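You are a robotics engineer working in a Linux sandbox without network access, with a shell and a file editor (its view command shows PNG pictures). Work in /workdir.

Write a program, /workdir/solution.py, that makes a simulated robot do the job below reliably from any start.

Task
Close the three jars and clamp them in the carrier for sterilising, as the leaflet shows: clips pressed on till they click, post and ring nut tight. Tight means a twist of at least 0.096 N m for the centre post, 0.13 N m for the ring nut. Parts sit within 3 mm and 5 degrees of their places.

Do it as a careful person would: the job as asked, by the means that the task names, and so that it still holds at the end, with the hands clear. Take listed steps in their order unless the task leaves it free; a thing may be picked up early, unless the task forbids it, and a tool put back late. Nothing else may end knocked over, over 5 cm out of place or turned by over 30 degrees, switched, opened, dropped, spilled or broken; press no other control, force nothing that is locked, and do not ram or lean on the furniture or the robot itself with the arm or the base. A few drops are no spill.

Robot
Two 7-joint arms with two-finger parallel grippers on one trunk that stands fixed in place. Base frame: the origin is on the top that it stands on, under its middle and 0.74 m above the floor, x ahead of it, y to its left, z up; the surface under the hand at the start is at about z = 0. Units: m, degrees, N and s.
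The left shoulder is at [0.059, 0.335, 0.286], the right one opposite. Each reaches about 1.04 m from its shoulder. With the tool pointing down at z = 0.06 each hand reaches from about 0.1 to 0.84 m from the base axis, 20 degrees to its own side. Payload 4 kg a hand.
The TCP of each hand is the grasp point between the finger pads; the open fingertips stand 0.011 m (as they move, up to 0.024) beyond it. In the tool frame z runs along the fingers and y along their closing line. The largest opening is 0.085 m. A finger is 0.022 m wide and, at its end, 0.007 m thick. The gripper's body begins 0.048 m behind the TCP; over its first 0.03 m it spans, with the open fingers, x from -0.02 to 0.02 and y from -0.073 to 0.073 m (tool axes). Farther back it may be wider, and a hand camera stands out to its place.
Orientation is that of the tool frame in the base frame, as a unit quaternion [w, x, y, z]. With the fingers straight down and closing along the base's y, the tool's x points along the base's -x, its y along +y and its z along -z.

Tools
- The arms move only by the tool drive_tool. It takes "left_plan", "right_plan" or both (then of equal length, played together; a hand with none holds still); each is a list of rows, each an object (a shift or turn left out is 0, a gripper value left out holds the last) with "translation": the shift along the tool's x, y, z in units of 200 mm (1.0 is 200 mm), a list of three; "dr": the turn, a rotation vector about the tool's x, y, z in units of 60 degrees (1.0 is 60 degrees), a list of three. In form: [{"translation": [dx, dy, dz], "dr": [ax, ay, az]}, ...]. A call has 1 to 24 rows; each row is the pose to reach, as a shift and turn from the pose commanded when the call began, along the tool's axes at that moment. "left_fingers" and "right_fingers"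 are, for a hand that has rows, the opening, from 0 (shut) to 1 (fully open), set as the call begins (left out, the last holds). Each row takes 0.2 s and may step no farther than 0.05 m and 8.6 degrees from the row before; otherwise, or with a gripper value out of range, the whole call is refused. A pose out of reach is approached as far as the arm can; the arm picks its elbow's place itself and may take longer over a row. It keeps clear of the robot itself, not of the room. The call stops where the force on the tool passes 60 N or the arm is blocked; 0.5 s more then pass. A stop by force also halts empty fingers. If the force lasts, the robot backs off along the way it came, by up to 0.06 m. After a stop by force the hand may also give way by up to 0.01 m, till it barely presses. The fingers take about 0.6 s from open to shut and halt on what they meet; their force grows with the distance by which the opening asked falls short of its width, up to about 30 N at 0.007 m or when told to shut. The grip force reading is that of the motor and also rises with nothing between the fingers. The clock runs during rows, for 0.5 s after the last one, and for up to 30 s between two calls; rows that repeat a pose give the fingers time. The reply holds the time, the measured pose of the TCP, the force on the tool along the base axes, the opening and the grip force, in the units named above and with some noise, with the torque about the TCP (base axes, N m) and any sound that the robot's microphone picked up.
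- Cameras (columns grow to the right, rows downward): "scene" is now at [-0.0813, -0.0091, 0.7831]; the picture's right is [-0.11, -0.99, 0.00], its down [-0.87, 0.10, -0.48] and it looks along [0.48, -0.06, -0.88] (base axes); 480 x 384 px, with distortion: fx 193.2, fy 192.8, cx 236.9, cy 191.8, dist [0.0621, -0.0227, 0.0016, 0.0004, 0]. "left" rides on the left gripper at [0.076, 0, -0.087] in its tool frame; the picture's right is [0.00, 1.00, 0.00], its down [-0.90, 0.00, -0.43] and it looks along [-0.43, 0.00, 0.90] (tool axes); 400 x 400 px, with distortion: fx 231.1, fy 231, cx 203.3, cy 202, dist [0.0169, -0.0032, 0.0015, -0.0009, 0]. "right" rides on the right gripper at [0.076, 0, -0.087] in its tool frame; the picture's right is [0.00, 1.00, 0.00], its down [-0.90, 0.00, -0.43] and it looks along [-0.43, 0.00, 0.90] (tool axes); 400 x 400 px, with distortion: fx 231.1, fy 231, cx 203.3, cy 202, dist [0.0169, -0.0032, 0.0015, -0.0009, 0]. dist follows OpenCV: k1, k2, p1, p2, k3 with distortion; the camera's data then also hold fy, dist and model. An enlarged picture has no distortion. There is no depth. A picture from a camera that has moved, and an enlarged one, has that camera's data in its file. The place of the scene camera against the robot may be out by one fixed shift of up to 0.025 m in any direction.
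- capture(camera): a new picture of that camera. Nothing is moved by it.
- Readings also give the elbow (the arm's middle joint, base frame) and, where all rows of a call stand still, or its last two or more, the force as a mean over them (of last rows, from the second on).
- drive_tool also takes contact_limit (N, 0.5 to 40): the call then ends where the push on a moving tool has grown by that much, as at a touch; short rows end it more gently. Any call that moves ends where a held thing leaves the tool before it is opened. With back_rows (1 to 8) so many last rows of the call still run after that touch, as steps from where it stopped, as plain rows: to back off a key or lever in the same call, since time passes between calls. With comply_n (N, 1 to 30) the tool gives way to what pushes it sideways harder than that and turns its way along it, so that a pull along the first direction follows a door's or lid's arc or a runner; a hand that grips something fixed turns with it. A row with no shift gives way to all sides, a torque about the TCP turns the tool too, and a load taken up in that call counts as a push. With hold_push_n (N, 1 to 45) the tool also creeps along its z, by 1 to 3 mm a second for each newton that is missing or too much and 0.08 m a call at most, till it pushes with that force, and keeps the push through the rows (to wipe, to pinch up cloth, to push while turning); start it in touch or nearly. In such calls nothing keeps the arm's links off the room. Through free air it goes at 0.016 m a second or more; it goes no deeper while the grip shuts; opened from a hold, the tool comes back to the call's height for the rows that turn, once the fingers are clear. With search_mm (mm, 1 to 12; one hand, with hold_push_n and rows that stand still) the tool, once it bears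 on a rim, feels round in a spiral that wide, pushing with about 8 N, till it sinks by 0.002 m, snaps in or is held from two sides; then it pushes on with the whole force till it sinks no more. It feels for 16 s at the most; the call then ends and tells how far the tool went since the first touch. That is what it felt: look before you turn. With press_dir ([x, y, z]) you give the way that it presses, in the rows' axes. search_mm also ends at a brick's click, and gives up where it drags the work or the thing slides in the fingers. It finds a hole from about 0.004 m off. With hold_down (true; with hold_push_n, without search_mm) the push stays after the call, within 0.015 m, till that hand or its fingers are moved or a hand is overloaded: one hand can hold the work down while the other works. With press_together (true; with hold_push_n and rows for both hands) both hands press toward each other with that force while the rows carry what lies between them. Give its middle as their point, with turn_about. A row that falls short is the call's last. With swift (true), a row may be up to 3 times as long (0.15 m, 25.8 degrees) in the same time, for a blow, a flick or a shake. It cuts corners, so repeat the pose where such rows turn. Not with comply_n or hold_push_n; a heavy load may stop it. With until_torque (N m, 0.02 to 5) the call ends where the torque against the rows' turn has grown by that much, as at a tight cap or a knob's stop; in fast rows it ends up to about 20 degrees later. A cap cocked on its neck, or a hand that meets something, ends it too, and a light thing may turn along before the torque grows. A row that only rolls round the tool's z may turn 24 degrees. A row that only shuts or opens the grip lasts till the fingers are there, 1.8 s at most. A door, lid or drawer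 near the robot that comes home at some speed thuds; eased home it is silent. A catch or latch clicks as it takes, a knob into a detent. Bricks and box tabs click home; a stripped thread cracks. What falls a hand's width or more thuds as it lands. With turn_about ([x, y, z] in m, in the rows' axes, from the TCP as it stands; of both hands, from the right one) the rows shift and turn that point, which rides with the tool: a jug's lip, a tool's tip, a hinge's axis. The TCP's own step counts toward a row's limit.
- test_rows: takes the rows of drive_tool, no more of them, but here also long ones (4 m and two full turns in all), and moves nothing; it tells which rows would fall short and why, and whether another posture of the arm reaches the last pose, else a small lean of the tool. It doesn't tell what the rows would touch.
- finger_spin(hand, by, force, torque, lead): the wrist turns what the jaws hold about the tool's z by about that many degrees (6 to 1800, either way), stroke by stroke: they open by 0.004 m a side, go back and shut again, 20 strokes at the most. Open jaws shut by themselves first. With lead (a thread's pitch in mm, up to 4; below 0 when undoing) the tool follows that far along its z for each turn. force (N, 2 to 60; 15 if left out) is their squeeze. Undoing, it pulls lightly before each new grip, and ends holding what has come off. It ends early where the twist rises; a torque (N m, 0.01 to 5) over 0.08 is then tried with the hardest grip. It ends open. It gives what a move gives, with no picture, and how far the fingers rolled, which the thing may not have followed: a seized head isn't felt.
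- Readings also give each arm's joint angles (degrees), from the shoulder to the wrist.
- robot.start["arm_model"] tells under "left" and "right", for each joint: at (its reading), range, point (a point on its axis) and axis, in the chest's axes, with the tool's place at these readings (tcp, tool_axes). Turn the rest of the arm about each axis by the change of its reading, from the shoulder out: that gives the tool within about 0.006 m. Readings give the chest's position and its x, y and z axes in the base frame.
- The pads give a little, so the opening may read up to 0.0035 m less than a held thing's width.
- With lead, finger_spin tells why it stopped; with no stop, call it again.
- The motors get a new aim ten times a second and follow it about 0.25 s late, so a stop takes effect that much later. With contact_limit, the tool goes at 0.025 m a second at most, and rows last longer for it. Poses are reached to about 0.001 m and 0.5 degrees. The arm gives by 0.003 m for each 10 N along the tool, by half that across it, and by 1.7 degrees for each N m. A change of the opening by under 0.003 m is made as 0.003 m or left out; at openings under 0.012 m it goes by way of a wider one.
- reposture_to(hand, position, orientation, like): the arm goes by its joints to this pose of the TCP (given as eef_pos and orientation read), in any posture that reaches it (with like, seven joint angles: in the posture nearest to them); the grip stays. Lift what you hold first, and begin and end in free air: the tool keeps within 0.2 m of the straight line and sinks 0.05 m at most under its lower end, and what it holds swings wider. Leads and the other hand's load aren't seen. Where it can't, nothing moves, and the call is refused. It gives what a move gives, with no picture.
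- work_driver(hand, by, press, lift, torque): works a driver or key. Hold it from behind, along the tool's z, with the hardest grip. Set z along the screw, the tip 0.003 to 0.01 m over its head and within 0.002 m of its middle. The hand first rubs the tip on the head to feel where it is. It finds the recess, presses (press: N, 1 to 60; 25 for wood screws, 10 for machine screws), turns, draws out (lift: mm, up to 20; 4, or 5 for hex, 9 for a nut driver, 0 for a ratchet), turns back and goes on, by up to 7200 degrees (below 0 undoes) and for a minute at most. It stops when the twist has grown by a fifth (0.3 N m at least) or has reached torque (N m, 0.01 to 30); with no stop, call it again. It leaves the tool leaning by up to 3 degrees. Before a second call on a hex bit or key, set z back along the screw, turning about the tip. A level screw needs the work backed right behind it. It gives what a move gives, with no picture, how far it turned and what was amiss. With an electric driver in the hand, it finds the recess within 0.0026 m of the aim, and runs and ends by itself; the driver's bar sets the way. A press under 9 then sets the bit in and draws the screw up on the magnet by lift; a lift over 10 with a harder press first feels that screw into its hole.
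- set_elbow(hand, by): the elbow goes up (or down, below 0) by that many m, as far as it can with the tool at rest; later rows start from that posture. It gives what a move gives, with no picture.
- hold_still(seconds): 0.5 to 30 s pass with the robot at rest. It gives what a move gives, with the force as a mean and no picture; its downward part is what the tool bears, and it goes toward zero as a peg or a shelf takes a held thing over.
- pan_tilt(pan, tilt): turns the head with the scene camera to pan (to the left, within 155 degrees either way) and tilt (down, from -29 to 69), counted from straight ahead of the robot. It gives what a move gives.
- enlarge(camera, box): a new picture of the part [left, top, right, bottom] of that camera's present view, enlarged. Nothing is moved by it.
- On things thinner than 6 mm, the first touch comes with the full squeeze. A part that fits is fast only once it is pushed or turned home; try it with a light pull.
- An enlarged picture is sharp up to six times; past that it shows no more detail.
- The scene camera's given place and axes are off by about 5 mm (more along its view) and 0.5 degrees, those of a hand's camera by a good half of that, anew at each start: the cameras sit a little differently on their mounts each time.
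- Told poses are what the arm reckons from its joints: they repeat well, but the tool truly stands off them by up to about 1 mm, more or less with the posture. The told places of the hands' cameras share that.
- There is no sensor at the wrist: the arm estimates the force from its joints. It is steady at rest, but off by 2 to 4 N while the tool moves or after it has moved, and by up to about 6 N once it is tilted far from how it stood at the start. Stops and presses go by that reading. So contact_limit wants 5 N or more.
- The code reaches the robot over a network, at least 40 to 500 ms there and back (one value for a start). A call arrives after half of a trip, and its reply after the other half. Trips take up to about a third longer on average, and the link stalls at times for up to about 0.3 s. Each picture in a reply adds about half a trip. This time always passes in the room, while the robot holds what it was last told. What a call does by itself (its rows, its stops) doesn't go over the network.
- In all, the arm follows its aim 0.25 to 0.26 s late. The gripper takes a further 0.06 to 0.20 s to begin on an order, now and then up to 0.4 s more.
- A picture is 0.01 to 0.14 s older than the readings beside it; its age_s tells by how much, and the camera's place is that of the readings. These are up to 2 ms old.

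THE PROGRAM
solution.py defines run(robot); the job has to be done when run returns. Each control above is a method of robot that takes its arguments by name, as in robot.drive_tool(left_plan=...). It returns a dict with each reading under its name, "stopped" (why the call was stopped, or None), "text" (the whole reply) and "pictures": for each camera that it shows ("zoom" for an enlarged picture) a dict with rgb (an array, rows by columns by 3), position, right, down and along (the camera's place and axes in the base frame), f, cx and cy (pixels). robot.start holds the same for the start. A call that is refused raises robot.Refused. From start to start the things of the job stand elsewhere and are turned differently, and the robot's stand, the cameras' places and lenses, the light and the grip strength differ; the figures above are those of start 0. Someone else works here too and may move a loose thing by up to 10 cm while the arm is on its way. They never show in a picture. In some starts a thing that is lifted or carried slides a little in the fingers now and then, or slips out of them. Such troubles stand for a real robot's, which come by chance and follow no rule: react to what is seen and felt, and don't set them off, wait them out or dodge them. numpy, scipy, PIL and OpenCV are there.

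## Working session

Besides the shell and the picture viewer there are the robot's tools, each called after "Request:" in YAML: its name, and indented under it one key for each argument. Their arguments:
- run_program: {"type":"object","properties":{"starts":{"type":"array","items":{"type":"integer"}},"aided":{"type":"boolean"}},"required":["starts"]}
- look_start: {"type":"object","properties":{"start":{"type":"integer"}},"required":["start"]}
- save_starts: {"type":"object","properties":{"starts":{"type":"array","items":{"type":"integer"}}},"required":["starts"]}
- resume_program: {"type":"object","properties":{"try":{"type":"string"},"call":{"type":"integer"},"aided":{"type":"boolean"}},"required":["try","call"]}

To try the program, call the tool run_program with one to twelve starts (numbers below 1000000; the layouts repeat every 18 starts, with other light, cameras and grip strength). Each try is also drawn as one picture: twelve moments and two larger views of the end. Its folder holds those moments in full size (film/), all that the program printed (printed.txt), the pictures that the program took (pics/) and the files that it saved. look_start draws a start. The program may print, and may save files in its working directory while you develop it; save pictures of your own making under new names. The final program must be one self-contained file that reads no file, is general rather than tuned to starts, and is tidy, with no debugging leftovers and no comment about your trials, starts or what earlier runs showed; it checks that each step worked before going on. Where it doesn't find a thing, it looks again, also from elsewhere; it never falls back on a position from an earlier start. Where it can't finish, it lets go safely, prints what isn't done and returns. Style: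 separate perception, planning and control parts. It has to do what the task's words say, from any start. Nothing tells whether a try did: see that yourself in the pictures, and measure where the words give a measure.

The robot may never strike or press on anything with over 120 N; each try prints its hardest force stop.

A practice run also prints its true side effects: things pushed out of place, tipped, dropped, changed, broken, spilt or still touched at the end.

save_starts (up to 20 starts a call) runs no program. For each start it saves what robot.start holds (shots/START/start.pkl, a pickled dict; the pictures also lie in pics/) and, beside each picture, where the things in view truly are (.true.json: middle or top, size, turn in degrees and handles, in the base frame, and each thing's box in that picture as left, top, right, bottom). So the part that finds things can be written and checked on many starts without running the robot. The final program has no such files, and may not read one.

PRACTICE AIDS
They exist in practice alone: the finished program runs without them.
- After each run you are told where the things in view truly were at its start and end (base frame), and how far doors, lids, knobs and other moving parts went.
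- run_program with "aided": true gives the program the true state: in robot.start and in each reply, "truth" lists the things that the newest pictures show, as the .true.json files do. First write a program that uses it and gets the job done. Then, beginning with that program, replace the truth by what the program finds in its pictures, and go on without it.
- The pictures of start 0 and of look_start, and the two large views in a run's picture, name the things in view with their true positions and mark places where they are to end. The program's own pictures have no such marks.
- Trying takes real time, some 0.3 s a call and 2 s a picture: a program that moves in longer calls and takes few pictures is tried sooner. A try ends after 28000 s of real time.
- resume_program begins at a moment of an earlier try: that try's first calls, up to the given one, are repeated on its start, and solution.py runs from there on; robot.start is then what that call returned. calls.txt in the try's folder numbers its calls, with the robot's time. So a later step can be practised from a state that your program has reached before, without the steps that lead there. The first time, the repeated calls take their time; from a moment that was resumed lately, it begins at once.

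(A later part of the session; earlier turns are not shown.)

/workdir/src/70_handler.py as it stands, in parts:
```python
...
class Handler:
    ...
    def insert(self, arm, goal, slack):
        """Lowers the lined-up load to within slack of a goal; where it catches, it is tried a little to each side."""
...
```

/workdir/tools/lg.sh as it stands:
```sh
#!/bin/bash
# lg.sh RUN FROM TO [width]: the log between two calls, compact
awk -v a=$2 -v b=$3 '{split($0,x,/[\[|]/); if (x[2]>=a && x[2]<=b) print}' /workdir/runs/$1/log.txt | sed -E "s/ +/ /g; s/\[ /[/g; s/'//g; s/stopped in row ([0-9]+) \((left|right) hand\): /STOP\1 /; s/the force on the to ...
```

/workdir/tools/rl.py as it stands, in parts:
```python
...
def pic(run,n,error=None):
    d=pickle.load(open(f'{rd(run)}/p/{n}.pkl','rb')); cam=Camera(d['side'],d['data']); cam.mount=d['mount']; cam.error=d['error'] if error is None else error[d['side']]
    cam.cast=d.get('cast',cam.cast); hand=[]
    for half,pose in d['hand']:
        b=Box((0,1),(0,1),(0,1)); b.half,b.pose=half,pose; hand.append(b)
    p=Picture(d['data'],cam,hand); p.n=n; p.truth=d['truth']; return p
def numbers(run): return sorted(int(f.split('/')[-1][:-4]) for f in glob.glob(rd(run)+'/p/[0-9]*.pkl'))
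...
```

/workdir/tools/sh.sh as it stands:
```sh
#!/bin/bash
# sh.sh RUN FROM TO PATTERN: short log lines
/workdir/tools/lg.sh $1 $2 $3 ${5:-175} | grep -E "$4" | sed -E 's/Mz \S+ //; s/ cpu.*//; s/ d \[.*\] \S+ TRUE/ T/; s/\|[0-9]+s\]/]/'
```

View /workdir/v/a.png

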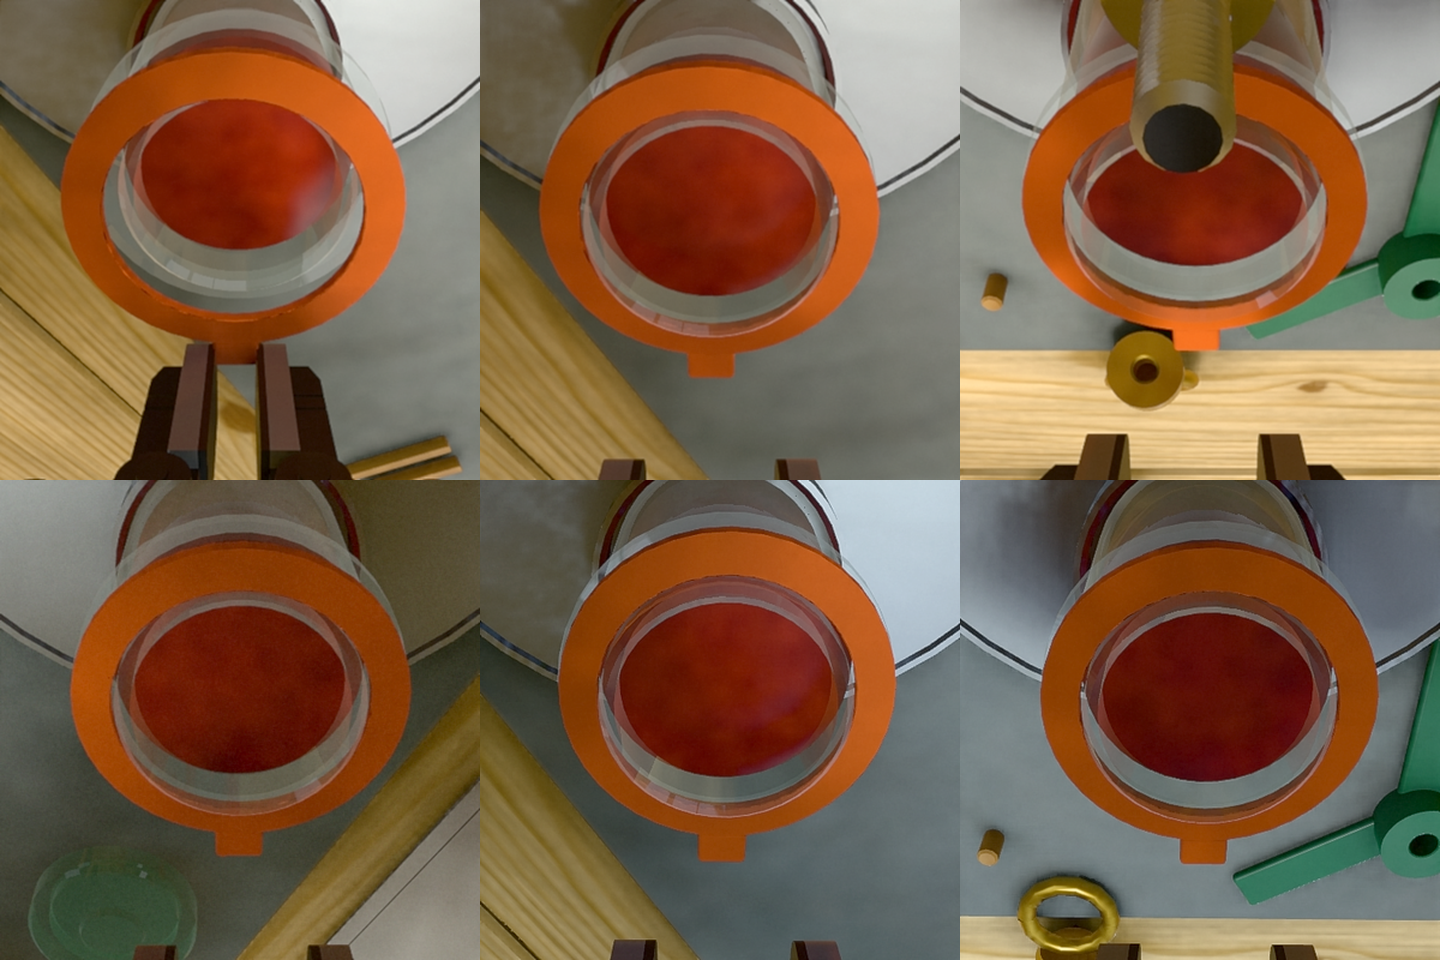

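```bash
cd /workdir; tools/sh.sh 019_start0 0 9999 'DONE|lower|CLEAR|next_move' 170 | head -60; for r in 018_start0 019_start0; do ls runs/$r/state*; done
```

```text
[245] next_move left jar (247.5,107.6,10.6|y-5.7 t0.0) w62 pitch 0->0 SEAT (433.0,-103.4,19.2|y60.3 t0.0) cost 91
[267] next_move left jar (251.6,106.9,10.6|y-1.3 t0.0) w62 pitch 0->0 SEAT (433.0,-103.4,19.2|y75.3 t0.0) cost 103
[281] lower 0.5 mm above
[285] DONE jar (433.9,-102.8,19.2|y75.3 t0.0) TRUE(433,-103,59|y-111 t0 z19-99)
[285] next_move left seal (465.6,236.5,18.7|y180.0 t0.0) w10 pitch 0->0 SEAT (432.5,-5.2,90.3|y60.3 t0.0) cost 250
[300] lower -0.9 mm above
[304] DONE seal (432.6,-3.7,90.3|y60.5 t0.0) TRUE(434,-1,95|y150 t8 z89-101)
[304] next_move left seal (369.7,235.3,18.8|y179.6 t0.0) w10 pitch 25->25 SEAT (347.7,-54.9,90.1|y-179.7 t0.0) cost 267
[319] lower 0.2 mm above
[323] DONE seal (347.2,-54.5,90.1|y179.1 t0.0) TRUE(343,-55,95|y-91 t7 z89-101)
[323] next_move left seal (273.2,236.1,18.9|y179.7 t0.0) w10 pitch 25->25 SEAT (433.9,-102.8,89.7|y-59.7 t0.0) cost 342
[338] lower 0.6 mm above
[342] DONE seal (434.9,-102.3,89.7|y-59.9 t0.0) TRUE(436,-106,94|y30 t7 z89-100)
[342] next_move right lid (462.2,-240.2,9.5|y-8.4 t0.0) w61 pitch 0->0 SEAT (432.1,-4.8,92.8|y120.3 t0.0) cost 245
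[358] lower 3.7 mm above
[364] lower 0.1 mm above
[372] next_move right lid (462.2,-239.7,9.5|y1.1 t0.0) w61 pitch 0->0 SEAT (432.9,-5.0,92.8|y15.3 t0.0) cost 220
[387] lower 0.1 mm above
[391] DONE lid (432.7,-4.2,92.8|y15.1 t0.0) TRUE(432,-5,101|y-76 t2 z92-110)
[391] next_move right lid (365.9,-239.6,9.6|y-0.4 t0.0) w61 pitch 0->0 SEAT (349.7,-54.6,92.6|y90.3 t0.0) cost 245
[406] lower 2.1 mm above
[410] DONE lid (348.5,-55.0,92.6|y90.2 t0.0) TRUE(348,-55,103|y0 t0 z96-111)
[410] next_move right lid (235.9,-236.6,9.7|y-3.0 t0.0) w61 pitch 25->25 SEAT (433.6,-100.4,92.2|y90.3 t0.0) cost 332
[426] lower 0.1 mm above
[430] DONE lid (434.4,-102.4,92.2|y90.6 t0.0) TRUE(433,-102,100|y4 t0 z92-108)
[430] next_move right clip (211.7,-364.8,16.5|y121.2 t90.0) w68 pitch 45->45 DOWN (365.5,-324.7,9.3|y-30.0 t0.0) cost 281
[446] lower 0.0 mm above
[454] next_move right clip (368.1,-322.2,9.4|y149.7 t0.0) w18 pitch 0->0 SEAT (432.8,-5.2,82.8|y-89.7 t0.0) cost 179
[471] lower 0.2 mm above
[706] next_move right clip (434.1,-315.7,16.3|y82.4 t90.0) w14 pitch 0->0 DOWN (397.5,-253.1,16.5|y114.3 t90.0) cost 480
[719] lower 20.6 mm above
[746] next_move right clip (392.3,-254.4,30.8|y118.9 t79.3) w68 pitch 35->45 DOWN (365.6,-284.7,9.4|y-60.0 t0.0) cost 297
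[768] lower 0.2 mm above
[776] next_move right clip (402.1,-248.5,37.7|y113.8 t105.2) w68 pitch 19->0 DOWN (397.5,-253.1,16.5|y114.3 t90.0) cost 479
[789] lower 21.1 mm above
[833] next_move right clip (400.4,-252.0,37.0|y112.8 t103.4) w14 pitch 14->15 DOWN (345.8,-242.7,16.5|y84.3 t90.0) cost 497
[850] lower 0.1 mm above
runs/018_start0/state190.pkl
runs/018_start0/state222.pkl
runs/018_start0/state242.pkl
runs/019_start0/state285.pkl
runs/019_start0/state304.pkl
runs/019_start0/state323.pkl
runs/019_start0/state342.pkl
runs/019_start0/state391.pkl
runs/019_start0/state410.pkl
runs/019_start0/state430.pkl
```

```bash
cd /workdir; export OMP_NUM_THREADS=1; tools/lg.sh 019_start0 355 366 170; tools/lg.sh 019_start0 404 410 170;  tools/lg.sh 019_start0 425 430 170; python3 - <<'E'
import sys; sys.path.insert(0,'tools')
from rl import *
for n in numbers('019_start0'):
    if n in (368,370,389,390,408,409,428,429,465,466,467,468,469):
        p=pic('019_start0',n)
        print(n,[(t['name'][-4:],[round(1e3*c) for c in t['centre']],t.get('tilt'),[round(1e3*z) for z in t['foot_top_z']]) for t in p.truth if t['name'].split()[-1] in('seal','lid') and t['centre'][2]>0.08])
E
ls start0/pics pics | head -20; ls v
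```

```text
[355|823s] fit jar 0.53/427 c0.65 (432.9,-5.0,19.8|y-15.6 t0.1) d [0.8 -0.2 0. ] 0.0 TRUE(432,-5,59|y167 t0 z19-99)
[356|826s] . drive r 3 [433.7 -6. 124.7] F [0.1, -0.8, 1.4] Mz 0.09 o 0.0609 g 30.3 
[357|826s] fit held_lid 0.51/512 c0.34 (433.8,-4.8,105.5|y120.1 t1.6) d [0.5 0.4 2.4] 1.4 TRUE(434,-6,111|y39 t0 z104-119)
[357|826s] line_up (432.9,-5.0,92.8|y120.2 t0.0) cpu 0.7
[358|828s] . drive r 5 {cl: 6.0} [433.5 -5.7 118.1] F [-0.5, -1.3, 1.1] Mz 0.0 o 0.0609 g 29.9 [STOP5 touch]
[358|828s] lower 3.7 mm above cpu 0.0
[359|830s] . drive r 3 [432.9 -6. 148. ] F [-0.6, -0.9, -1.8] Mz -0.01 o 0.0609 g 30.0 
[360|830s] fit held_lid 0.43/511 c0.34 (432.6,-5.3,129.0|y120.2 t4.2) d [0.6 0.5 2.5] 4.4 TRUE(433,-6,135|y38 t6 z123-146)
[361|836s] . drive r 24 [461.4 -239.3 50.2] F [-1.4, -1.6, -0.4] Mz -0.02 o 0.0609 g 29.6 
[362|836s] fit held_lid 0.56/527 c0.96 (462.1,-238.7,30.2|y-8.1 t5.4) d [-0. -0.1 1.6] 5.4 TRUE(462,-240,37|y-90 t6 z25-48)
[362|836s] SLID lid [0.2 0.1 -0.2] [4.5 2.7 0. ]
[363|838s] . drive r 1 {cl: 6.0} [460.7 -238.7 42.1] F [0.3, -1.1, -0.4] Mz -0.15 o 0.0609 g 30.1 
[364|840s] . drive r 6 {cl: 6.0} [460.7 -238.2 30.9] F [0.0, -0.9, -0.3] Mz 0.01 o 0.0609 g 30.1 [STOP6 touch]
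[364|840s] lower 0.1 mm above cpu 0.0
[365|842s] . drive r 1 {fingers: 0.958} [460.8 -238.2 30.9] F [0.4, -0.9, -0.8] Mz 0.0 o 0.0816 g 0.1 
[366|843s] . drive r 3 [458.6 -234.5 75.7] F [0.7, -0.2, -0.5] Mz 0.06 o 0.0816 g 0.0 
[404|910s] . drive r 3 [348. -54.9 124.8] F [0.6, -0.2, -0.3] Mz -0.12 o 0.0609 g 29.5 
[405|910s] fit held_lid 0.44/524 c0.54 (348.3,-54.3,102.9|y90.1 t0.9) d [-1. -0.1 -0.3] 1.0 TRUE(349,-55,111|y0 t0 z104-119)
[405|910s] line_up (348.8,-54.7,92.6|y90.2 t0.0) cpu 0.5
[406|912s] . drive r 5 {cl: 6.0} [347.2 -55.1 116.3] F [1.1, -0.5, 0.6] Mz 0.08 o 0.0609 g 30.1 [STOP5 touch]
[406|912s] lower 2.1 mm above cpu 0.0
[407|913s] . drive r 1 {fingers: 0.864} [347.2 -55.1 116.3] F [0.8, -0.3, 0.4] Mz 0.1 o 0.074 g 0.0 
[408|915s] . drive r 3 [347.8 -55.3 161.9] F [0.1, -1.8, -0.9] Mz -0.1 o 0.074 g 0.0 
[409|915s] fit lid 0.38/530 c0.13 (348.5,-55.0,92.6|y90.2 t0.0) d [-0.3 -0.4 0. ] 0.0 TRUE(348,-55,103|y0 t0 z96-111)
[410|917s] DONE lid (348.5,-55.0,92.6|y90.2 t0.0) TRUE(348,-55,103|y0 t0 z96-111)
[410|917s] next_move right lid (235.9,-236.6,9.7|y-3.0 t0.0) w61 pitch 25->25 SEAT (433.6,-100.4,92.2|y90.3 t0.0) cost 332 cpu 1.4
[425|940s] . drive r 2 [430.3 -99.2 129.1] F [0.7, -1.3, -1.5] Mz 0.02 o 0.0609 g 29.5 
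[425|940s] line_up (434.2,-102.5,92.2|y90.6 t0.0) cpu 0.5
[426|942s] . drive r 5 {cl: 6.0} [430.1 -99.6 118.1] F [0.7, -1.1, 0.0] Mz 0.14 o 0.0609 g 29.5 [STOP5 touch]
[426|942s] lower 0.1 mm above cpu 0.0
[427|943s] . drive r 1 {fingers: 0.864} [430.1 -99.6 118.1] F [1.0, -1.0, -0.2] Mz 0.14 o 0.0736 g 0.1 
[428|944s] . drive r 3 [420.1 -89.3 160.9] F [0.5, -2.0, -1.8] Mz 0.04 o 0.0736 g 0.3 
[429|944s] fit lid 0.63/487 c0.26 (434.4,-102.4,92.2|y90.6 t0.0) d [0.1 0.1 0. ] 0.0 TRUE(433,-102,100|y4 t0 z92-108)
[430|946s] DONE lid (434.4,-102.4,92.2|y90.6 t0.0) TRUE(433,-102,100|y4 t0 z92-108)
[430|946s] next_move right clip (211.7,-364.8,16.5|y121.2 t90.0) w68 pitch 45->45 DOWN (365.5,-324.7,9.3|y-30.0 t0.0) cost 281 cpu 1.6
368 [('seal', [436, -106, 94], 7, [89, 100]), ('seal', [343, -55, 95], 7, [89, 101]), ('seal', [434, -1, 95], 7, [89, 101])]
370 [('seal', [436, -106, 94], 7, [89, 100]), ('seal', [343, -55, 95], 7, [89, 101]), ('seal', [434, -1, 95], 7, [89, 101])]
390 [('seal', [436, -106, 94], 7, [89, 100]), ('seal', [343, -55, 95], 7, [89, 101]), ('seal', [434, -2, 92], 2, [89, 95]), (' lid', [432, -5, 101], 2, [92, 110])]
409 [('seal', [436, -106, 94], 7, [89, 100]), ('seal', [342, -55, 95], 0, [93, 96]), (' lid', [348, -55, 103], 0, [96, 111]), ('seal', [434, -2, 92], 2, [89, 95]), (' lid', [432, -5, 101], 2, [92, 110])]
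429 [('seal', [436, -106, 91], 0, [90, 93]), (' lid', [433, -102, 100], 0, [92, 108]), ('seal', [343, -55, 94], 0, [93, 96]), (' lid', [348, -55, 103], 0, [96, 111]), ('seal', [434, -2, 92], 2, [89, 95]), (' lid', [432, -5, 101], 2, [92, 110])]
467 [('seal', [436, -106, 91], 0, [90, 93]), (' lid', [433, -102, 100], 0, [92, 108]), ('seal', [343, -55, 94], 0, [93, 96]), (' lid', [348, -55, 103], 0, [96, 111]), ('seal', [434, -2, 92], 2, [89, 95]), (' lid', [432, -5, 101], 2, [92, 110])]
468 [('seal', [436, -106, 91], 0, [90, 93]), (' lid', [433, -102, 100], 0, [92, 108]), ('seal', [343, -55, 94], 0, [93, 96]), (' lid', [348, -55, 103], 0, [96, 111]), ('seal', [434, -2, 92], 2, [89, 95]), (' lid', [432, -5, 101], 2, [92, 110])]
pics:

start0/pics:
000_left.json
000_left.png
000_right.json
000_right.png
000_scene.json
000_scene.png
a.png
b.png
c.png
t.png
```

```bash
cd /workdir; cat tools/plancheck.py tools/mock.py tools/data.py tools/truths.py; tools/lg.sh 020_start0 165 175 330;  tools/lg.sh 020_start4 244 253 330
```

```text
"""Plans the moves for the parts as the pictures of run 013 show them, with a kinematic mock."""
import sys,time,pickle,os; sys.path.insert(0,'/workdir/tools')
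from data import *
import mock
G=source('89'); globals().update({k:v for k,v in G.items() if not k.startswith('__')})
K={k.name:k for k in (POST,JAR,SEAL,LID,CLIP,HOLDER,NUT)}
def parts_of(run):
    f=run+'/poses.pkl'
    if not os.path.exists(f):
        J=calibrated(G,run); out=[]
        for (tag,c),es in groups(J).items():
            fit=identify(K[tag],np.r_[c[:2],0.012 if tag=='seal' else 0.007],[e['pic'] for e in es])
            if convincing(fit): out.append((tag,fit.pose))
        pickle.dump((J['board'],out),open(f,'wb'))
    return pickle.load(open(f,'rb'))
def pp(pose): return '(%.0f,%.0f,%.0f|y%.0f t%.0f)'%(*(pose[:3,3]*1e3),bearing(pose[:3,0]),angle_between(pose[:3,2],Z))
def simulate(start,board,poses,verbose=False):
    m=mock.Mock(start,G); crew=Crew(Link(m),board); sp=crew.space
    carrier=Part(CARRIER,board@CARRIER_ON_BOARD); carrier.fitted=True
    sp.parts=[carrier]+[Part(K[n],p) for n,p in poses]+[Part(STICKS,p) for n,p in poses if n=='seal']
    pl=Planner(sp)
    for seat in assembly(carrier):
        for _ in range(4):
            t=time.time(); t0=m.t
            try:
                mv=pl.next_move(seat,crew.arms_for); t1=time.time(); arm=crew.call_on(mv.arm); part=mv.part; tool=part.pose@mv.grip.pose
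                s=f'{arm.side[0]} {part.kind.name} {pp(inverse(board)@part.pose)} w{mv.grip.width*1e3:.0f} room {pl.grip_room(part,mv.grip,tool)*1e3:.1f} pitch {pitch(tool):.0f}->{pitch(mv.goals[0]@mv.grip.pose):.0f} {"SEAT" if mv.seats else "DOWN"} {pp(inverse(board)@mv.goals[0])} cost {mv.cost:.0f}'
                arm.set_opening(mv.grip.opening); arm.go(backed_off(tool),tool,lifted(tool,0.03)); arm.move(tool); part.held=True; arm.load=Load(mv.grip.width,part,inverse(mv.grip.pose)); arm.move(lifted(tool,0.025))
                for i,goal in enumerate(mv.goals[:5]):
                    tool=goal@mv.grip.pose; h=seat.support().pose[2,3]+seat.crest()-goal[2,3]+0.017 if mv.seats else 0.02
                    try: arm.go(lifted(tool,h),tool,backed_off(tool)); break
                    except Unreachable: s+=' (retry)'
                else: raise Setback('no way with load '+s)
                arm.move(tool); part.held=False; arm.set_opening(mv.grip.opening); arm.move(backed_off(tool))
                part.pose=goal if mv.seats or angle_between(goal[:3,2],Z)>30 else resting_on(part.kind,frame(0*Z,goal[:3,1],Z),np.r_[goal[:2,3],0.01])
                if verbose or not mv.seats or 'retry' in s or m.t-t0>25: print('  ',s,'cpu %.1f+%.1f sim %.0f'%(t1-t,time.time()-t1,m.t-t0))
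            except Setback as e:
                print('   FAIL',seat.kind.name,e); seat.part=Part(seat.kind,seat.poses()[0]); break
            if mv.seats: part.fitted,seat.part=True,part; break
    print(start,'sim %.0f'%m.t)
if __name__=='__main__':
    for run in RUNS:
        s=int(run.split('start')[1])
        if len(sys.argv)>1 and str(s) not in sys.argv[1:]: continue
        board,poses=parts_of(run); simulate(s%18,board,poses,len(sys.argv)==2)
"""Kinematic stand-in for the robot: python3 tools/mock.py START"""
import pickle,sys,time,numpy as np
from scipy.spatial.transform import Rotation
class Mock:
    class Refused(Exception): pass
    def __init__(s,start,G,verbose=False):
        s.G=G; s.start=pickle.load(open(f'/workdir/shots/{start}/start.pkl','rb')); s.t=0; s.verbose=verbose; s.calls=0
        import json
        import truths; s.start['truth']=truths.things(start)
        s.k={h:G['Kinematics'](s.start['arm_model'][h],G['shift'](s.start['chest position'])) for h in('left','right')}
        s.q={h:np.array(s.start[h+'_joint angles']) for h in s.k}; s.open={h:0.085 for h in s.k}
        s.aim={h:s.k[h].forward(s.q[h][None])[0][0] for h in s.k}
    def reply(s,dt):
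        s.t+=dt; s.calls+=1; r={'stopped':None,'text':'','time_s':round(s.t,1),'pictures':{},'truth':s.start['truth']}
        for h in s.k:
            T=s.k[h].forward(s.q[h][None])[0][0]
            r.update({h+'_eef_pos':T[:3,3].round(4).tolist(),h+'_orientation':np.roll(Rotation.from_matrix(T[:3,:3]).as_quat(),1).round(3).tolist(),h+'_joint angles':s.q[h].round(1).tolist(),h+'_opening':s.open[h],h+'_wrist_force':[0,0,0],h+'_moment':[0,0,0],h+'_gripper_force':0})
        return r
    def drive_tool(s,**k):
        for h in s.k:
            if h+'_plan' in k:
                rows=k[h+'_plan']; assert 1<=len(rows)<=24; prev=s.aim[h]; A=prev
                for row in rows:
                    T=A@s.G['twist'](np.r_[np.array(row['translation'])*0.2,np.radians(np.array(row['dr'])*60)])
                    d,a=s.G['gap'](prev,T)
                    if d>0.05 or a>8.6: raise s.Refused(f'step {d} {a}')
                    for _ in range(4): s.q[h]=s.k[h].nudge(s.q[h][None],T)[0][0]
                    if s.k[h].slack(s.q[h])<0: print('MOCK joint limit',h,s.q[h].round())
                    prev=T
                s.aim[h]=prev
                if h+'_fingers' in k: s.open[h]=k[h+'_fingers']*0.085
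                if s.verbose: print('   drive',h,len(rows),s.q[h].round())
        return s.reply(0.8+0.2*len(rows))
    def reposture_to(s,hand,position,orientation,like):
        d=np.abs(s.q[hand]-like).max(); s.q[hand]=np.array(like); s.aim[hand]=s.k[hand].forward(s.q[hand][None])[0][0]
        if s.verbose: print('   swing',hand,s.q[hand].round())
        return s.reply(1+d/19)
    def enlarge(s,camera,box):
        d=dict(s.start['pictures'][camera])
        if camera!='scene':
            G=s.G; T0=s.k[camera].forward(np.array([s.start[camera+'_joint angles']]))[0][0]
            C=s.k[camera].forward(s.q[camera][None])[0][0]@np.linalg.inv(T0)@G['told_pose'](d)
            d.update(position=C[:3,3],right=C[:3,0],down=C[:3,1],along=C[:3,2])
        s.t+=0.4; return {'pictures':{'zoom':d},'truth':s.start['truth']}
    def __getattr__(s,n): return lambda **k: s.reply(0.5)
if __name__=='__main__':
    G={}; exec(compile(open('/workdir/solution.py').read(),'solution.py','exec'),G)
    m=Mock(int(sys.argv[1]),G,len(sys.argv)>2); t=time.time(); G['run'](m); print('MOCK done: cpu %.1f sim %.0f calls %d'%(time.time()-t,m.t,m.calls))
"""Loads the pictures of a look-only run as Picture objects."""
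import json,glob,re,sys,numpy as np
from PIL import Image
def source(upto='99'):
    G={}
    for f in sorted(glob.glob('/workdir/src/*.py')):
        if f.split('/')[-1][:2]<=upto: exec(compile(open(f).read(),f,'exec'),G)
    return G
def read(f):
    d=json.load(open(f.replace('.png','.json'))); d['rgb']=np.array(Image.open(f).convert('RGB')); return d
def load(G,run):
    J=json.load(open(run+'/log.json')); files=sorted(glob.glob(run+'/pics/*zoom.png'))
    assert len(files)==len(J['log']),(run,len(files),len(J['log']))
    cams={s:G['Camera'](s,read(f'{run}/pics/000_{s}.png')) for s in('left','right','scene')}
    for s in('left','right'): cams[s].mount=np.array(J['mounts'][s])
    for f,e in zip(files,J['log']):
        e['file']=f; e['pic']=G['Picture'](read(f),cams[e['side']],G['hand_solids'](e['opening']) if 'opening' in e else ())
    J['cams']=cams; J['board']=np.array(J['board'])
    return J
RUNS=sorted(r for r in glob.glob('/workdir/runs/01[34]_start*') if glob.glob(r+'/log.json'))
def truth_pose(G,t):
    """pose of an untilted or flat-lying part from its truth entry (None if not determined)"""
    shift,turn,Z,X=G['shift'],G['turn'],G['Z'],G['X']; n=t['name'].split()[-1]; c=np.array(t['centre'])
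    if t['tilt']==0:
        z={'seal':0.018}.get(n,0.01 if t['foot_top_z'][0]>0.005 else 0)
        if n=='holder':
            R=turn(Z,t['yaw']-90); return shift(c[0],c[1],z)@R@shift(*HOLDER_OFF,0)
        return shift(c[0],c[1],z)@turn(Z,t['yaw']-90 if n=='seal' else t['yaw'])
    if n=='clip' and t['tilt']==90: return shift(c[0],c[1],0.017)@turn(Z,t['yaw'])@turn(X,90)@shift(0,0,-0.02)
HOLDER_OFF=(-0.0128,0)
def groups(J):
    out={}
    for e in J['log']:
        if 'truth' in e: out.setdefault((e['tag'],tuple(e['truth']['centre'])),[]).append(e)
    return out
def calibrate_left(G,J):
    S=G['Kind']('s',[G['moved'](s,G['shift'](x,0,0)) for x in(-0.096,0,0.096) for s in G['SEAL'].solids],360)
    g=J['board']@G['shift'](0.0037,0.29,0.018)@G['turn'](G['Z'],180)
    return G['Fit'](S,g,[e['pic'] for e in J['log'] if e['tag']=='seal'],G['leeway']((1,1,0.2),0.1),(0.004,0.003,0.002,0.001,0.0006,0.0004),calibrate=True)
def calibrated(G,run):
    """loads a run and calibrates both hand cameras on the carrier"""
    J=load(G,run); g=J['board']@G['shift'](0.04,0,0.01)@G['turn'](G['Z'],60); J['carrier']={}
    for s in('left','right'):
        J['carrier'][s]=G['Fit'](G['CARRIER'],g,[e['pic'] for e in J['log'] if e['tag']=='carrier' and e['side']==s],G['leeway']((5,5,0.2),(0.1,0.1,5)),(0.004,0.003,0.002,0.001,0.0006,0.0004),calibrate=True)
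    return J
"""All things per layout, merged over the pictures of the saved starts."""
import json,glob,numpy as np
def things(start):
    out=[]
    for f in sorted(glob.glob(f'/workdir/shots/{start%18}/pics/*.true.json')):
        for t in json.load(open(f))['things']:
            if not any(o['name']==t['name'] and np.allclose(o['centre'],t['centre'],atol=0.002) for o in out): out.append(t)
    return out
if __name__=='__main__':
    from collections import Counter
    for s in range(18): print(s,dict(Counter(t['name'].split()[-1] for t in things(s))))
[165|398s] . drive r 3 [406.3 -53.4 139.3] F [0.4, -1.2, -1.5] Mz 0.08 o 0.0177 g 30.3 
[166|398s] fit held_post 0.37/163 c0.60 (406.8,-54.1,41.1|y-44.9 t2.3) d [0. 0. 0.] 0.0 TRUE(407,-53,106|y-133 t0 z43-168)
[166|398s] fit held_post 0.65/174 c0.93 (405.1,-52.6,39.2|y-44.9 t1.2) d [-0.6 1.1 -1.8] 1.1 TRUE(407,-53,106|y-133 t0 z43-168)
[166|398s] SLID post [-1. -0.7 1.9] [-0.4 1. -0. ]
[167|400s] . drive r 2 [406.2 -55.1 141.1] F [0.1, -0.4, -2.2] Mz 0.01 o 0.0177 g 29.5 
[167|400s] line_up (406.0,-54.9,24.5|y-44.9 t0.0) cpu 0.6
[168|402s] . drive r 8 {cl: 6.0} [404.6 -54.7 126.5] F [-2.2, -0.8, -1.8] Mz -0.12 o 0.0177 g 29.5 [STOP7 touch]
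[168|402s] lower 4.7 mm above cpu 0.0
[169|464s] . finge r 0 {by: 1800, force: 20, torque: 0.15, lead: 1.25} [404.6 -54.7 124.6] F [1.1, -2.1, -0.6] Mz 0.1 o 0.0275 g 0.0 [fingers rolled: 870.0, strokes: 6]
[170|525s] . finge r 0 {by: 1800, force: 20, torque: 0.15, lead: 1.25} [404.7 -54.7 122.5] F [0.2, -1.6, -0.2] Mz 0.09 o 0.0275 g 0.0 [fingers rolled: 543.0, strokes: 6, stopped: the twist at the wrist rose to the torque asked for]
[171|536s] . finge r 0 {by: 1800, force: 20, torque: 0.15, lead: 1.25} [404.6 -54.7 122.4] F [0.2, -2.8, -0.4] Mz -0.01 o 0.0275 g 0.1 [fingers rolled: 2.0, strokes: 2, stopped: the twist at the wrist rose to the torque asked for]
[172|538s] . drive r 1 {fingers: 0.353} [404.7 -54.7 122.3] F [0.2, -2.9, -0.4] Mz -0.01 o 0.0308 g 0.1 
[173|539s] . drive r 3 [403.5 -54.4 167.7] F [0.1, -1.9, -1.1] Mz 0.02 o 0.0308 g 0.0 
[174|539s] fit post 0.68/207 c0.82 (404.3,-54.4,24.3|y-44.9 t0.0) d [-1.7 0.5 -0.2] 0.0 TRUE(405,-55,87|y-129 t0 z25-150)
[174|539s] fit post 0.74/191 c0.61 (401.7,-52.8,22.1|y-44.9 t1.3) d [-3.3 1.2 -2.4] 1.3 TRUE(405,-55,87|y-129 t0 z25-150)
[175|541s] DONE post (404.3,-54.4,24.3|y-44.9 t0.0) TRUE(405,-55,87|y-129 t0 z25-150)
[175|541s] next_move left jar (470.5,152.9,10.0|y-8.4 t0.0) w62 pitch 0->0 SEAT (434.7,-5.6,18.9|y-45.2 t0.0) cost 38 cpu 2.8
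[244|589s] . drive l 3 [355.3 -54.6 138.2] F [3.0, 1.4, -2.0] Mz -0.05 o 0.018 g 30.3 
[245|589s] fit held_post 0.68/176 c1.03 (355.0,-54.8,41.7|y-14.7 t2.1) d [0. 0.1 -0. ] 0.0 TRUE(357,-55,106|y-92 t0 z44-169)
[245|589s] fit held_post 0.70/177 c1.04 (354.3,-54.6,40.2|y-14.7 t2.3) d [-0.9 0.2 -1.5] 0.3 TRUE(357,-55,106|y-92 t0 z44-169)
[245|589s] line_up (354.3,-55.3,25.1|y-14.7 t0.0) cpu 0.5
[246|592s] . drive l 8 {cl: 6.0} [353.8 -55. 124.4] F [0.4, 2.8, -2.1] Mz -0.15 o 0.018 g 29.2 [STOP7 touch]
[246|592s] lower 5.2 mm above cpu 0.0
[247|654s] . finge l 0 {by: 1800, force: 20, torque: 0.15, lead: 1.25} [355.4 -55. 120.5] F [2.1, 1.2, -0.6] Mz 0.0 o 0.028 g 0.0 [fingers rolled: 980.0, strokes: 6]
[248|704s] . finge l 0 {by: 1800, force: 20, torque: 0.15, lead: 1.25} [355.3 -54.7 119.8] F [2.9, 3.0, -0.9] Mz -0.08 o 0.028 g 0.1 [fingers rolled: 450.0, strokes: 5, stopped: the twist at the wrist rose to the torque asked for]
[249|715s] . finge l 0 {by: 1800, force: 20, torque: 0.15, lead: 1.25} [355.1 -55.1 119.7] F [2.1, 0.9, -0.4] Mz -0.12 o 0.028 g 0.0 [fingers rolled: 0.0, strokes: 2, stopped: the twist at the wrist rose to the torque asked for]
[250|716s] . drive l 1 {fingers: 0.353} [355.1 -55.1 119.6] F [2.2, 0.6, -0.4] Mz -0.11 o 0.0312 g 0.0 
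[251|718s] . drive l 3 [355.5 -54.7 164.9] F [3.5, 2.7, -1.6] Mz -0.17 o 0.0312 g 0.1 
[252|718s] fit post 0.73/205 c1.20 (355.7,-54.2,25.1|y-14.7 t0.0) d [1.4 1.1 0. ] 0.0 TRUE(355,-55,87|y-92 t0 z25-150)
[252|718s] fit post 0.79/191 c0.67 (356.7,-52.0,24.4|y-14.7 t0.8) d [2. 2.5 -0.7] 0.8 TRUE(355,-55,87|y-92 t0 z25-150)
[253|719s] DONE post (355.7,-54.2,25.1|y-14.7 t0.0) TRUE(355,-55,87|y-92 t0 z25-150)
[253|719s] next_move left jar (444.5,115.7,10.0|y-3.1 t0.0) w62 pitch 0->0 SEAT (383.0,-6.0,19.5|y-30.1 t0.0) cost 31 cpu 3.0
```

```bash
cd /workdir; tools/lg.sh 019_start0 462 480 230; grep -n -i "snap\|heard" runs/019_start0/log.txt | cut -c1-220 | head
```

```text
[462|1007s] fit held_clip 0.67/230 c1.01 (367.9,-322.9,36.1|y149.4 t2.3) d [-0.1 -0.4 1.4] 2.3 TRUE(368,-323,55|y-30 t0 z35-75)
[462|1007s] pick cpu 0.6
[463|1010s] . drive r 5 [368.6 -321.6 250.3] F [-0.1, -2.0, -1.5] Mz -0.05 o 0.018 g 30.0 
[464|1013s] . repos r 0 [433. -203.3 239.5] F [0.1, -1.2, -1.1] Mz -0.01 o 0.018 g 29.9 
[465|1015s] . repos r 0 [432.7 -5. 249.7] F [1.0, -1.6, 0.1] Mz -0.04 o 0.018 g 30.3 
[466|1016s] . drive r 2 [433.2 -5.6 176.9] F [-0.5, -1.0, 0.3] Mz 0.08 o 0.018 g 29.5 
[467|1016s] fit held_clip 0.68/241 c0.94 (435.8,-5.3,125.8|y-89.9 t1.1) d [2. -0. 2.2] 1.1 TRUE(435,-6,145|y90 t0 z125-165)
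[467|1016s] SLID clip [1.7 0. -0.9] [0.6 0.1 0.3]
[468|1016s] fit jar 0.53/402 c0.18 (432.6,-5.1,19.8|y-15.6 t0.1) d [-0.1 0.1 0. ] 0.0 TRUE(432,-5,59|y167 t0 z19-99)
[469|1019s] . drive r 3 [431.2 -4.9 164.3] F [0.4, -1.7, 0.5] Mz 0.19 o 0.018 g 29.9 
[470|1019s] fit held_clip 0.67/241 c0.90 (433.8,-5.1,112.7|y-89.9 t0.7) d [0.8 -0. 0.9] 0.8 TRUE(433,-5,132|y90 t1 z112-152)
[470|1019s] SLID clip [0.5 0. 0.4] [0.2 0.2 0.1]
[470|1019s] line_up (432.6,-5.1,82.8|y-89.7 t0.0) cpu 1.4
[471|1023s] . drive r 11 {cl: 6.0} [431.1 -4.6 135.8] F [-1.1, -1.5, 1.1] Mz -0.05 o 0.018 g 29.5 [STOP11 touch]
[471|1023s] lower 0.2 mm above cpu 0.0
[472|1025s] . drive r 6 {hold_push_n: 15} [430.9 -4.6 135.4] F [-3.4, -2.4, 13.4] Mz -0.09 o 0.018 g 29.9 
[473|1027s] . drive r 6 {hold_push_n: 25} [430.8 -4.6 134.4] F [-7.2, -4.4, 24.8] Mz -0.11 o 0.018 g 30.1 [heard: snap]
[474|1029s] . drive r 6 {hold_push_n: 35} [431.7 -3.3 133.7] F [-8.0, -5.5, 35.0] Mz 0.11 o 0.018 g 29.9 
[475|1031s] . drive r 6 {hold_push_n: 45} [432.5 -2.5 133.4] F [-9.7, -4.6, 44.2] Mz 0.06 o 0.018 g 30.0 
[476|1033s] . drive r 3 [431.2 -5.3 138. ] F [-0.7, -1.3, -4.0] Mz 0.0 o 0.018 g 29.3 
[477|1033s] fit held_clip 0.65/213 c0.86 (432.9,-5.6,87.6|y-89.9 t1.5) d [0.2 -0. 2.4] 1.7 TRUE(432,-6,106|y90 t1 z85-126)
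[477|1033s] SLID clip [-0.2 0.1 -1.2] [-2.3 -0.1 -0. ]
[478|1038s] . drive r 20 [371.5 -316.2 124.8] F [-1.8, -1.3, 0.9] Mz -0.02 o 0.018 g 30.3 [stops so far: 1, the hardest at 77 N, STOP20 the force on the tool passed its limit at 77 N (the readings are from after th]
[478|1038s] !! drive_tool STOP20 the force on the tool passed its limit at 77 N (the readings are fro
[479|1040s] . drive r 13 {cl: 6.0} [371.3 -316.1 124.8] F [-0.2, -1.9, -3.1] Mz -0.04 o 0.018 g 30.4 [stops so far: 1, the hardest at 77 N, STOP1 touch]
[480|1041s] . drive r 1 {fingers: 0.353} [371.3 -316.1 124.7] F [-0.5, -1.8, -1.0] Mz -0.06 o 0.0299 g 0.0 [stops so far: 1, the hardest at 77 N]
306:[473|1027s]     . drive r 6 {'hold_push_n': 25} [430.8  -4.6 134.4] F [-7.2, -4.4, 24.8] Mz -0.11 o 0.018 g 30.1 ['heard: snap']
```

```bash
cd /workdir; grep -h -E "SETBACK|CLEAR HAND|Refus|!!" runs/01[5-9]*/log.txt runs/02*/log.txt | sed -E 's/^\[[^]]*\] //' | cut -c1-150 | sort | uniq -c | sort -rn | head -30; grep -h -E "stopped on its way|planned posture|could not change" runs/0*/printed.txt | cut -c1-260 | sort | uniq -c | sort -rn | head; grep -c repos runs/01[7-9]*/log.txt runs/02*/log.txt
```

```text
     34 view SETBACK the right camera cannot get a view
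      8 next_move SETBACK no lid can be reached
      6 next_move SETBACK no seal can be reached
      2 survey SETBACK the carrier does not show clearly
      2 calibrate SETBACK the carrier does not show clearly
      2 !! drive_tool stopped in row 4 (left hand): the held thing left the tool; the commanded pose is now the measured o
      1 view SETBACK the right arm did not take the planned posture
      1 view SETBACK the left arm stopped on its way: stopped in row 8 (left hand): the force on the tool passed its limit at 72 N (the readings are from afte
      1 view SETBACK the left arm did not take the planned posture
      1 survey SETBACK the left arm stopped on its way: stopped in row 8 (left hand): the force on the tool passed its limit at 72 N (the readings are from af
      1 pick SETBACK the seal has slipped out
      1 pick SETBACK the jar has slipped out
      1 pick SETBACK the fingers did not close on the seal
      1 line_up SETBACK the left arm stopped on its way: stopped in row 5 (left hand): the held thing left the tool; the commanded pose is now the measured on
      1 CLEAR HAND <run_path>.Setback: the seal has slipped out
      1 CLEAR HAND <run_path>.Setback: the fingers did not close on the seal
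      1 !! reposture_to stopped (left hand): the force on the tool passed its limit at 60 N (the readings are from after the
      1 !! drive_tool stopped in row 8 (left hand): the force on the tool passed its limit at 72 N (the readings are from 
      1 !! drive_tool stopped in row 5 (left hand): the held thing left the tool; the commanded pose is now the measured o
      1 !! drive_tool stopped in row 20 (right hand): the force on the tool passed its limit at 77 N (the readings are fro
      2 the right arm stopped on its way: None
      1 the right arm did not take the planned posture
      1 the left arm stopped on its way: stopped in row 5 (left hand): the held thing left the tool; the commanded pose is now the measured one
      1 the left arm did not take the planned posture
      1 [87|196s] view SETBACK the left arm stopped on its way: stopped in row 8 (left hand): the force on the tool passed its limit at 72 N (the readings are from after the stop); the commanded pose is now the measured one
      1 [833|2058s] view SETBACK the left arm did not take the planned posture
      1 [746|1823s] view SETBACK the right arm did not take the planned posture
      1 [255|655s] line_up SETBACK the left arm stopped on its way: stopped in row 5 (left hand): the held thing left the tool; the commanded pose is now the measured one
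      1 FAIL clip [ 0.2991 -0.4611  0.0155] the right arm could not change its posture: it found no way there; nothing moved
      1 FAIL clip [ 0.224  -0.3626  0.0154] the right arm did not take the planned posture
runs/017_start0/log.txt:3
runs/017_start1/log.txt:9
runs/017_start2/log.txt:3
runs/017_start4/log.txt:3
runs/017_start6/log.txt:0
runs/017_start8/log.txt:7
runs/018_start0/log.txt:0
runs/019_start0/log.txt:43
runs/020_start0/log.txt:4
runs/020_start4/log.txt:12
```

```bash
cd /workdir; grep -h -B8 -E "stopped on its way: None" runs/01[5-9]*/log.txt runs/02*/log.txt | cut -c1-260 | head -40
```

```text
(no output)
```

```bash
cd /workdir; tools/lg.sh 019_start0 742 747 200;  tools/lg.sh 019_start0 829 834 200; grep -l "72 N" runs/*/log.txt; grep -h -E "view SETBACK" runs/017*/log.txt | wc -l; grep -E "view SETBACK" runs/017*/log.txt | cut -c1-40 | uniq -c
```

```text
[742|1813s] . drive r 2 [233.2 -151.9 250. ] F [1.1, 0.7, -0.7] Mz 0.06 o 0.034 g 0.1 [stops so far: 1, the hardest at 77 N]
[743|1816s] . repos r 0 [286.7 -267.1 299. ] F [0.1, -1.0, -0.4] Mz 0.07 o 0.034 g 0.0 [stops so far: 1, the hardest at 77 N]
[744|1818s] . repos r 0 [289. -383.9 361.4] F [0.6, -1.7, 0.2] Mz -0.09 o 0.034 g 0.0 [stops so far: 1, the hardest at 77 N]
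[745|1820s] . repos r 0 [213.2 -342.9 503.3] F [2.0, -1.6, -2.3] Mz 0.23 o 0.034 g 0.1 [stops so far: 1, the hardest at 77 N]
[746|1823s] . repos r 0 [31.6 -316.6 628.5] F [1.3, -0.8, -1.0] Mz 0.07 o 0.034 g 0.1 [stops so far: 1, the hardest at 77 N]
[746|1823s] view SETBACK the right arm did not take the planned posture
[746|1823s] next_move right clip (392.3,-254.4,30.8|y118.9 t79.3) w68 pitch 35->45 DOWN (365.6,-284.7,9.4|y-60.0 t0.0) cost 297 cpu 1.3
[747|1826s] . drive r 1 {fingers: 0.941} [31.7 -316.6 628.5] F [1.4, -0.6, -1.1] Mz 0.03 o 0.0801 g 0.1 [stops so far: 1, the hardest at 77 N]
[829|2049s] . drive l 2 [241.5 -302.9 248. ] F [0.3, -0.5, -1.2] Mz 0.18 o 0.0219 g 0.1 [stops so far: 1, the hardest at 77 N]
[830|2052s] . repos l 0 [488.4 -131.4 222.9] F [-0.4, -1.8, -1.1] Mz 0.01 o 0.0219 g 0.0 [stops so far: 1, the hardest at 77 N]
[831|2054s] . repos l 0 [620. 118.8 205.8] F [0.1, 0.8, -1.5] Mz 0.13 o 0.0219 g 0.1 [stops so far: 1, the hardest at 77 N]
[832|2057s] . repos l 0 [624.4 383.5 197. ] F [-0.5, -0.4, -1.2] Mz 0.11 o 0.0219 g 0.0 [stops so far: 1, the hardest at 77 N]
[833|2058s] . repos l 0 [608.4 439.5 196.3] F [0.0, -1.2, -1.3] Mz 0.05 o 0.0219 g 0.1 [stops so far: 2, the hardest at 77 N, stopped (left hand): the force on the tool passed its limit at 60 N (the r
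[833|2058s] !! reposture_to stopped (left hand): the force on the tool passed its limit at 60 N (the readings are from after the
[833|2058s] view SETBACK the left arm did not take the planned posture
[833|2058s] next_move right clip (400.4,-252.0,37.0|y112.8 t103.4) w14 pitch 14->15 DOWN (345.8,-242.7,16.5|y84.3 t90.0) cost 497 cpu 4.8
[834|2065s] . drive l 6 [447. 364. 331.] F [-0.5, -0.5, -1.5] Mz 0.11 o 0.0219 g 0.1 [stops so far: 2, the hardest at 77 N]
runs/016_start0/log.txt
10
      2 runs/017_start1/log.txt:[137|262s] view 
      2 runs/017_start2/log.txt:[137|256s] view 
      2 runs/017_start2/log.txt:[153|322s] view 
      2 runs/017_start6/log.txt:[88|174s] view S
      2 runs/017_start8/log.txt:[158|306s] view 
```

View /workdir/runs/020_start0/film.png

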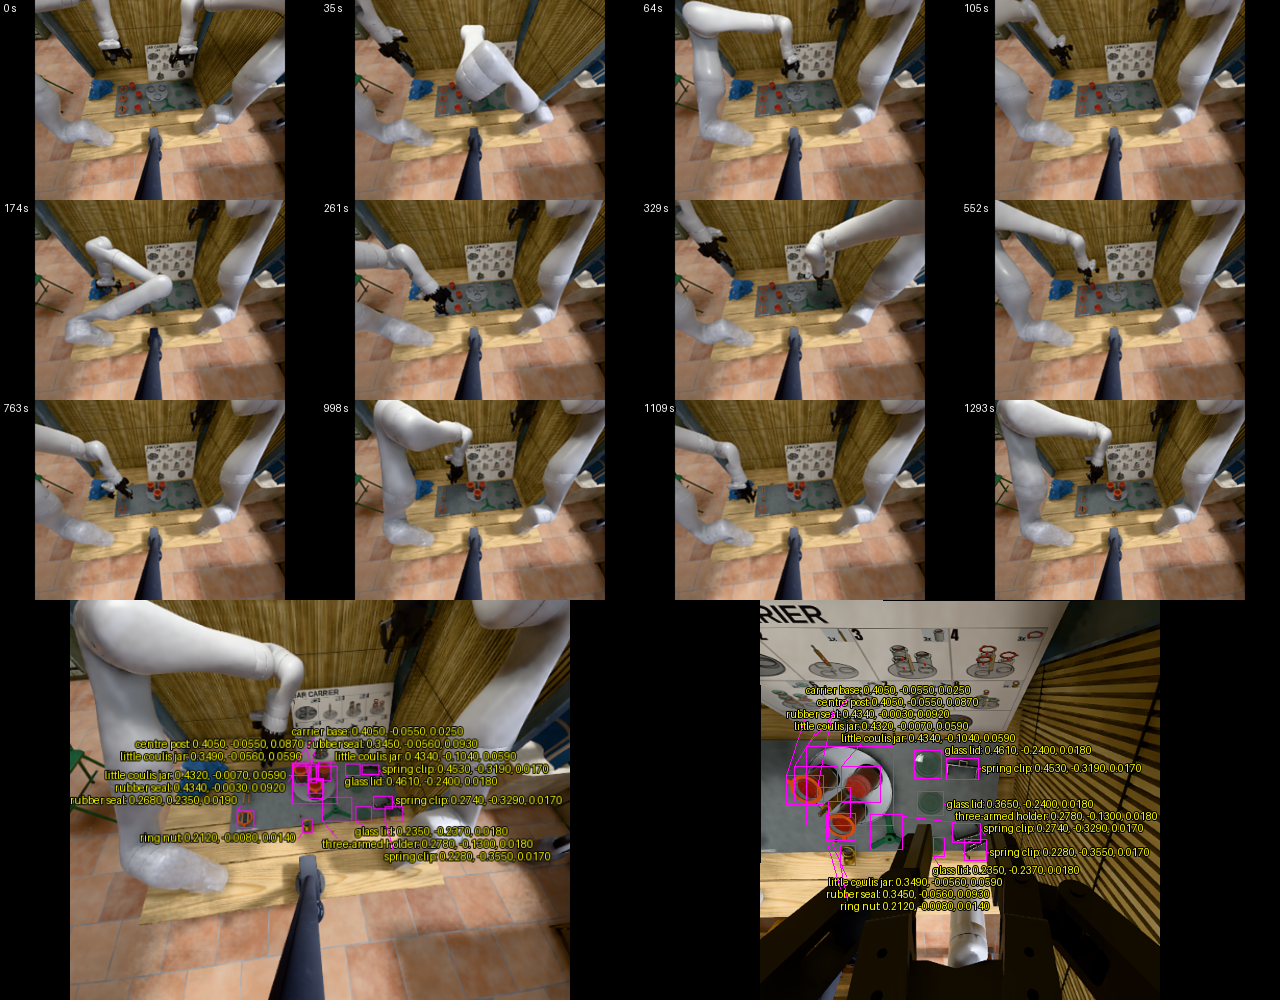

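```bash
cd /workdir; ls runs/020_start0/film runs/019_start0/film; export OMP_NUM_THREADS=1; python3 - <<'E'
import sys; sys.path.insert(0,'tools')
from rl import *
import viz,inspect
print(inspect.getsource(viz)[:2500])
E
sed -n 829,836p runs/019_start0/calls.txt
```

```text
runs/019_start0/film:
00_381s.png
01_547s.png
02_608s.png
03_712s.png
04_790s.png
05_928s.png
06_1029s.png
07_1250s.png
08_1395s.png
09_1632s.png
10_1813s.png
11_2103s.png

runs/020_start0/film:
00_0s.png
01_35s.png
02_64s.png
03_105s.png
04_174s.png
05_261s.png
06_329s.png
07_552s.png
08_763s.png
09_998s.png
10_1109s.png
11_1293s.png
import numpy as np,cv2
from PIL import Image
def overlay(G,fit,k=2,gamma=1.3,pictures=None):
    ims=[]
    for t in fit.traces:
        miss,w=t.match(fit.pose,0.0004)
        im=(255*(t.picture.rgb/255)**(1/gamma)).astype(np.uint8); im=cv2.resize(im,None,fx=k,fy=k,interpolation=cv2.INTER_CUBIC)
        for p,ww in zip(t.pixels,w):
            cv2.circle(im,tuple(int(round(v*16)) for v in (p+0.5)*k-0.5),int(16*1.2),(0,255,255) if ww>0.35 else (255,0,255),-1,cv2.LINE_AA,4)
        ims.append(Image.fromarray(im))
    return ims
def rz(G,traces_poses,rr,zr,res=0.1):
    """mean strength of circular edges about the part's z axis, over views: rows z (top down), columns r"""
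    rs=np.arange(*rr,res)*1e-3; zs=np.arange(zr[1],zr[0],-res)*1e-3; acc=np.zeros((len(zs),len(rs))); n=0
    for t,pose in traces_poses:
        cam=t.picture.pose@G['shift'](*t.offset,0)
        for a in np.radians(np.arange(0,360,6)):
            o=np.array([np.cos(a),np.sin(a),0]); P=rs[None,:,None]*o+zs[:,None,None]*np.array([0,0,1.])
            W=P@pose[:3,:3].T+pose[:3,3]; px=t.picture.project(W,cam); m=W[len(zs)//2,len(rs)//2]
            al=G['unit'](t.picture.project(m+1e-3*pose[:3,:3]@np.array([-o[1],o[0],0]),cam)-t.picture.project(m,cam))
            s=t.picture.contrast(px,np.tile([-al[1],al[0]],(len(zs),1))); acc+=s/(s+10); n+=1
    acc/=n; acc=(acc-acc.min())/(acc.max()-acc.min())
    im=Image.fromarray((255*acc).astype(np.uint8)).convert('RGB')
    from PIL import ImageDraw; d=ImageDraw.Draw(im,'RGBA')
    for r in range(int(np.ceil(rr[0]/5)*5),int(rr[1]),5): x=(r-rr[0])/res; d.line([(x,0),(x,im.height)],fill=(0,255,255,50)); d.text((x+1,0),str(r),fill=(255,255,0))
    for z in range(int(np.ceil(zr[0]/5)*5),int(zr[1]),5): y=(zr[1]-z)/res; d.line([(0,y),(im.width,y)],fill=(0,255,255,50)); d.text((0,y),str(z),fill=(255,255,0))
    from scipy import ndimage
    pk=np.argwhere((acc==ndimage.maximum_filter(acc,int(1.2/res)))&(acc>0.35))
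    return im,[(round(rs[j]*1e3,1).item(),round(zs[i]*1e3,1).item(),round(acc[i,j],2).item()) for i,j in sorted(pk,key=lambda p:-acc[tuple(p)])[:14]]
def circle_report(G,kind,fits,circles,span=(2.0,2.5),res=0.1,place=(np.eye(4),),out=None):
    """for each (r,z): where, near it, do the visible samples find the strongest edge?"""
    import copy
    ims=[]
    for r,z in circles:
        dr=np.arange(-span[0],span[0]+1e-9,res)*1e-3; dz=np.arange(-span[1],span[1]+1e-9,res)*1e-3; acc=np.zeros((len(dz),len(dr))); n=0
        for f in fits:
          
829 2049.1 s drive_tool
830 2051.7 s reposture_to
831 2054.2 s reposture_to
832 2056.7 s reposture_to
833 2058.3 s reposture_to
834 2065.2 s drive_tool
835 2067.0 s drive_tool
836 2070.1 s drive_tool
```

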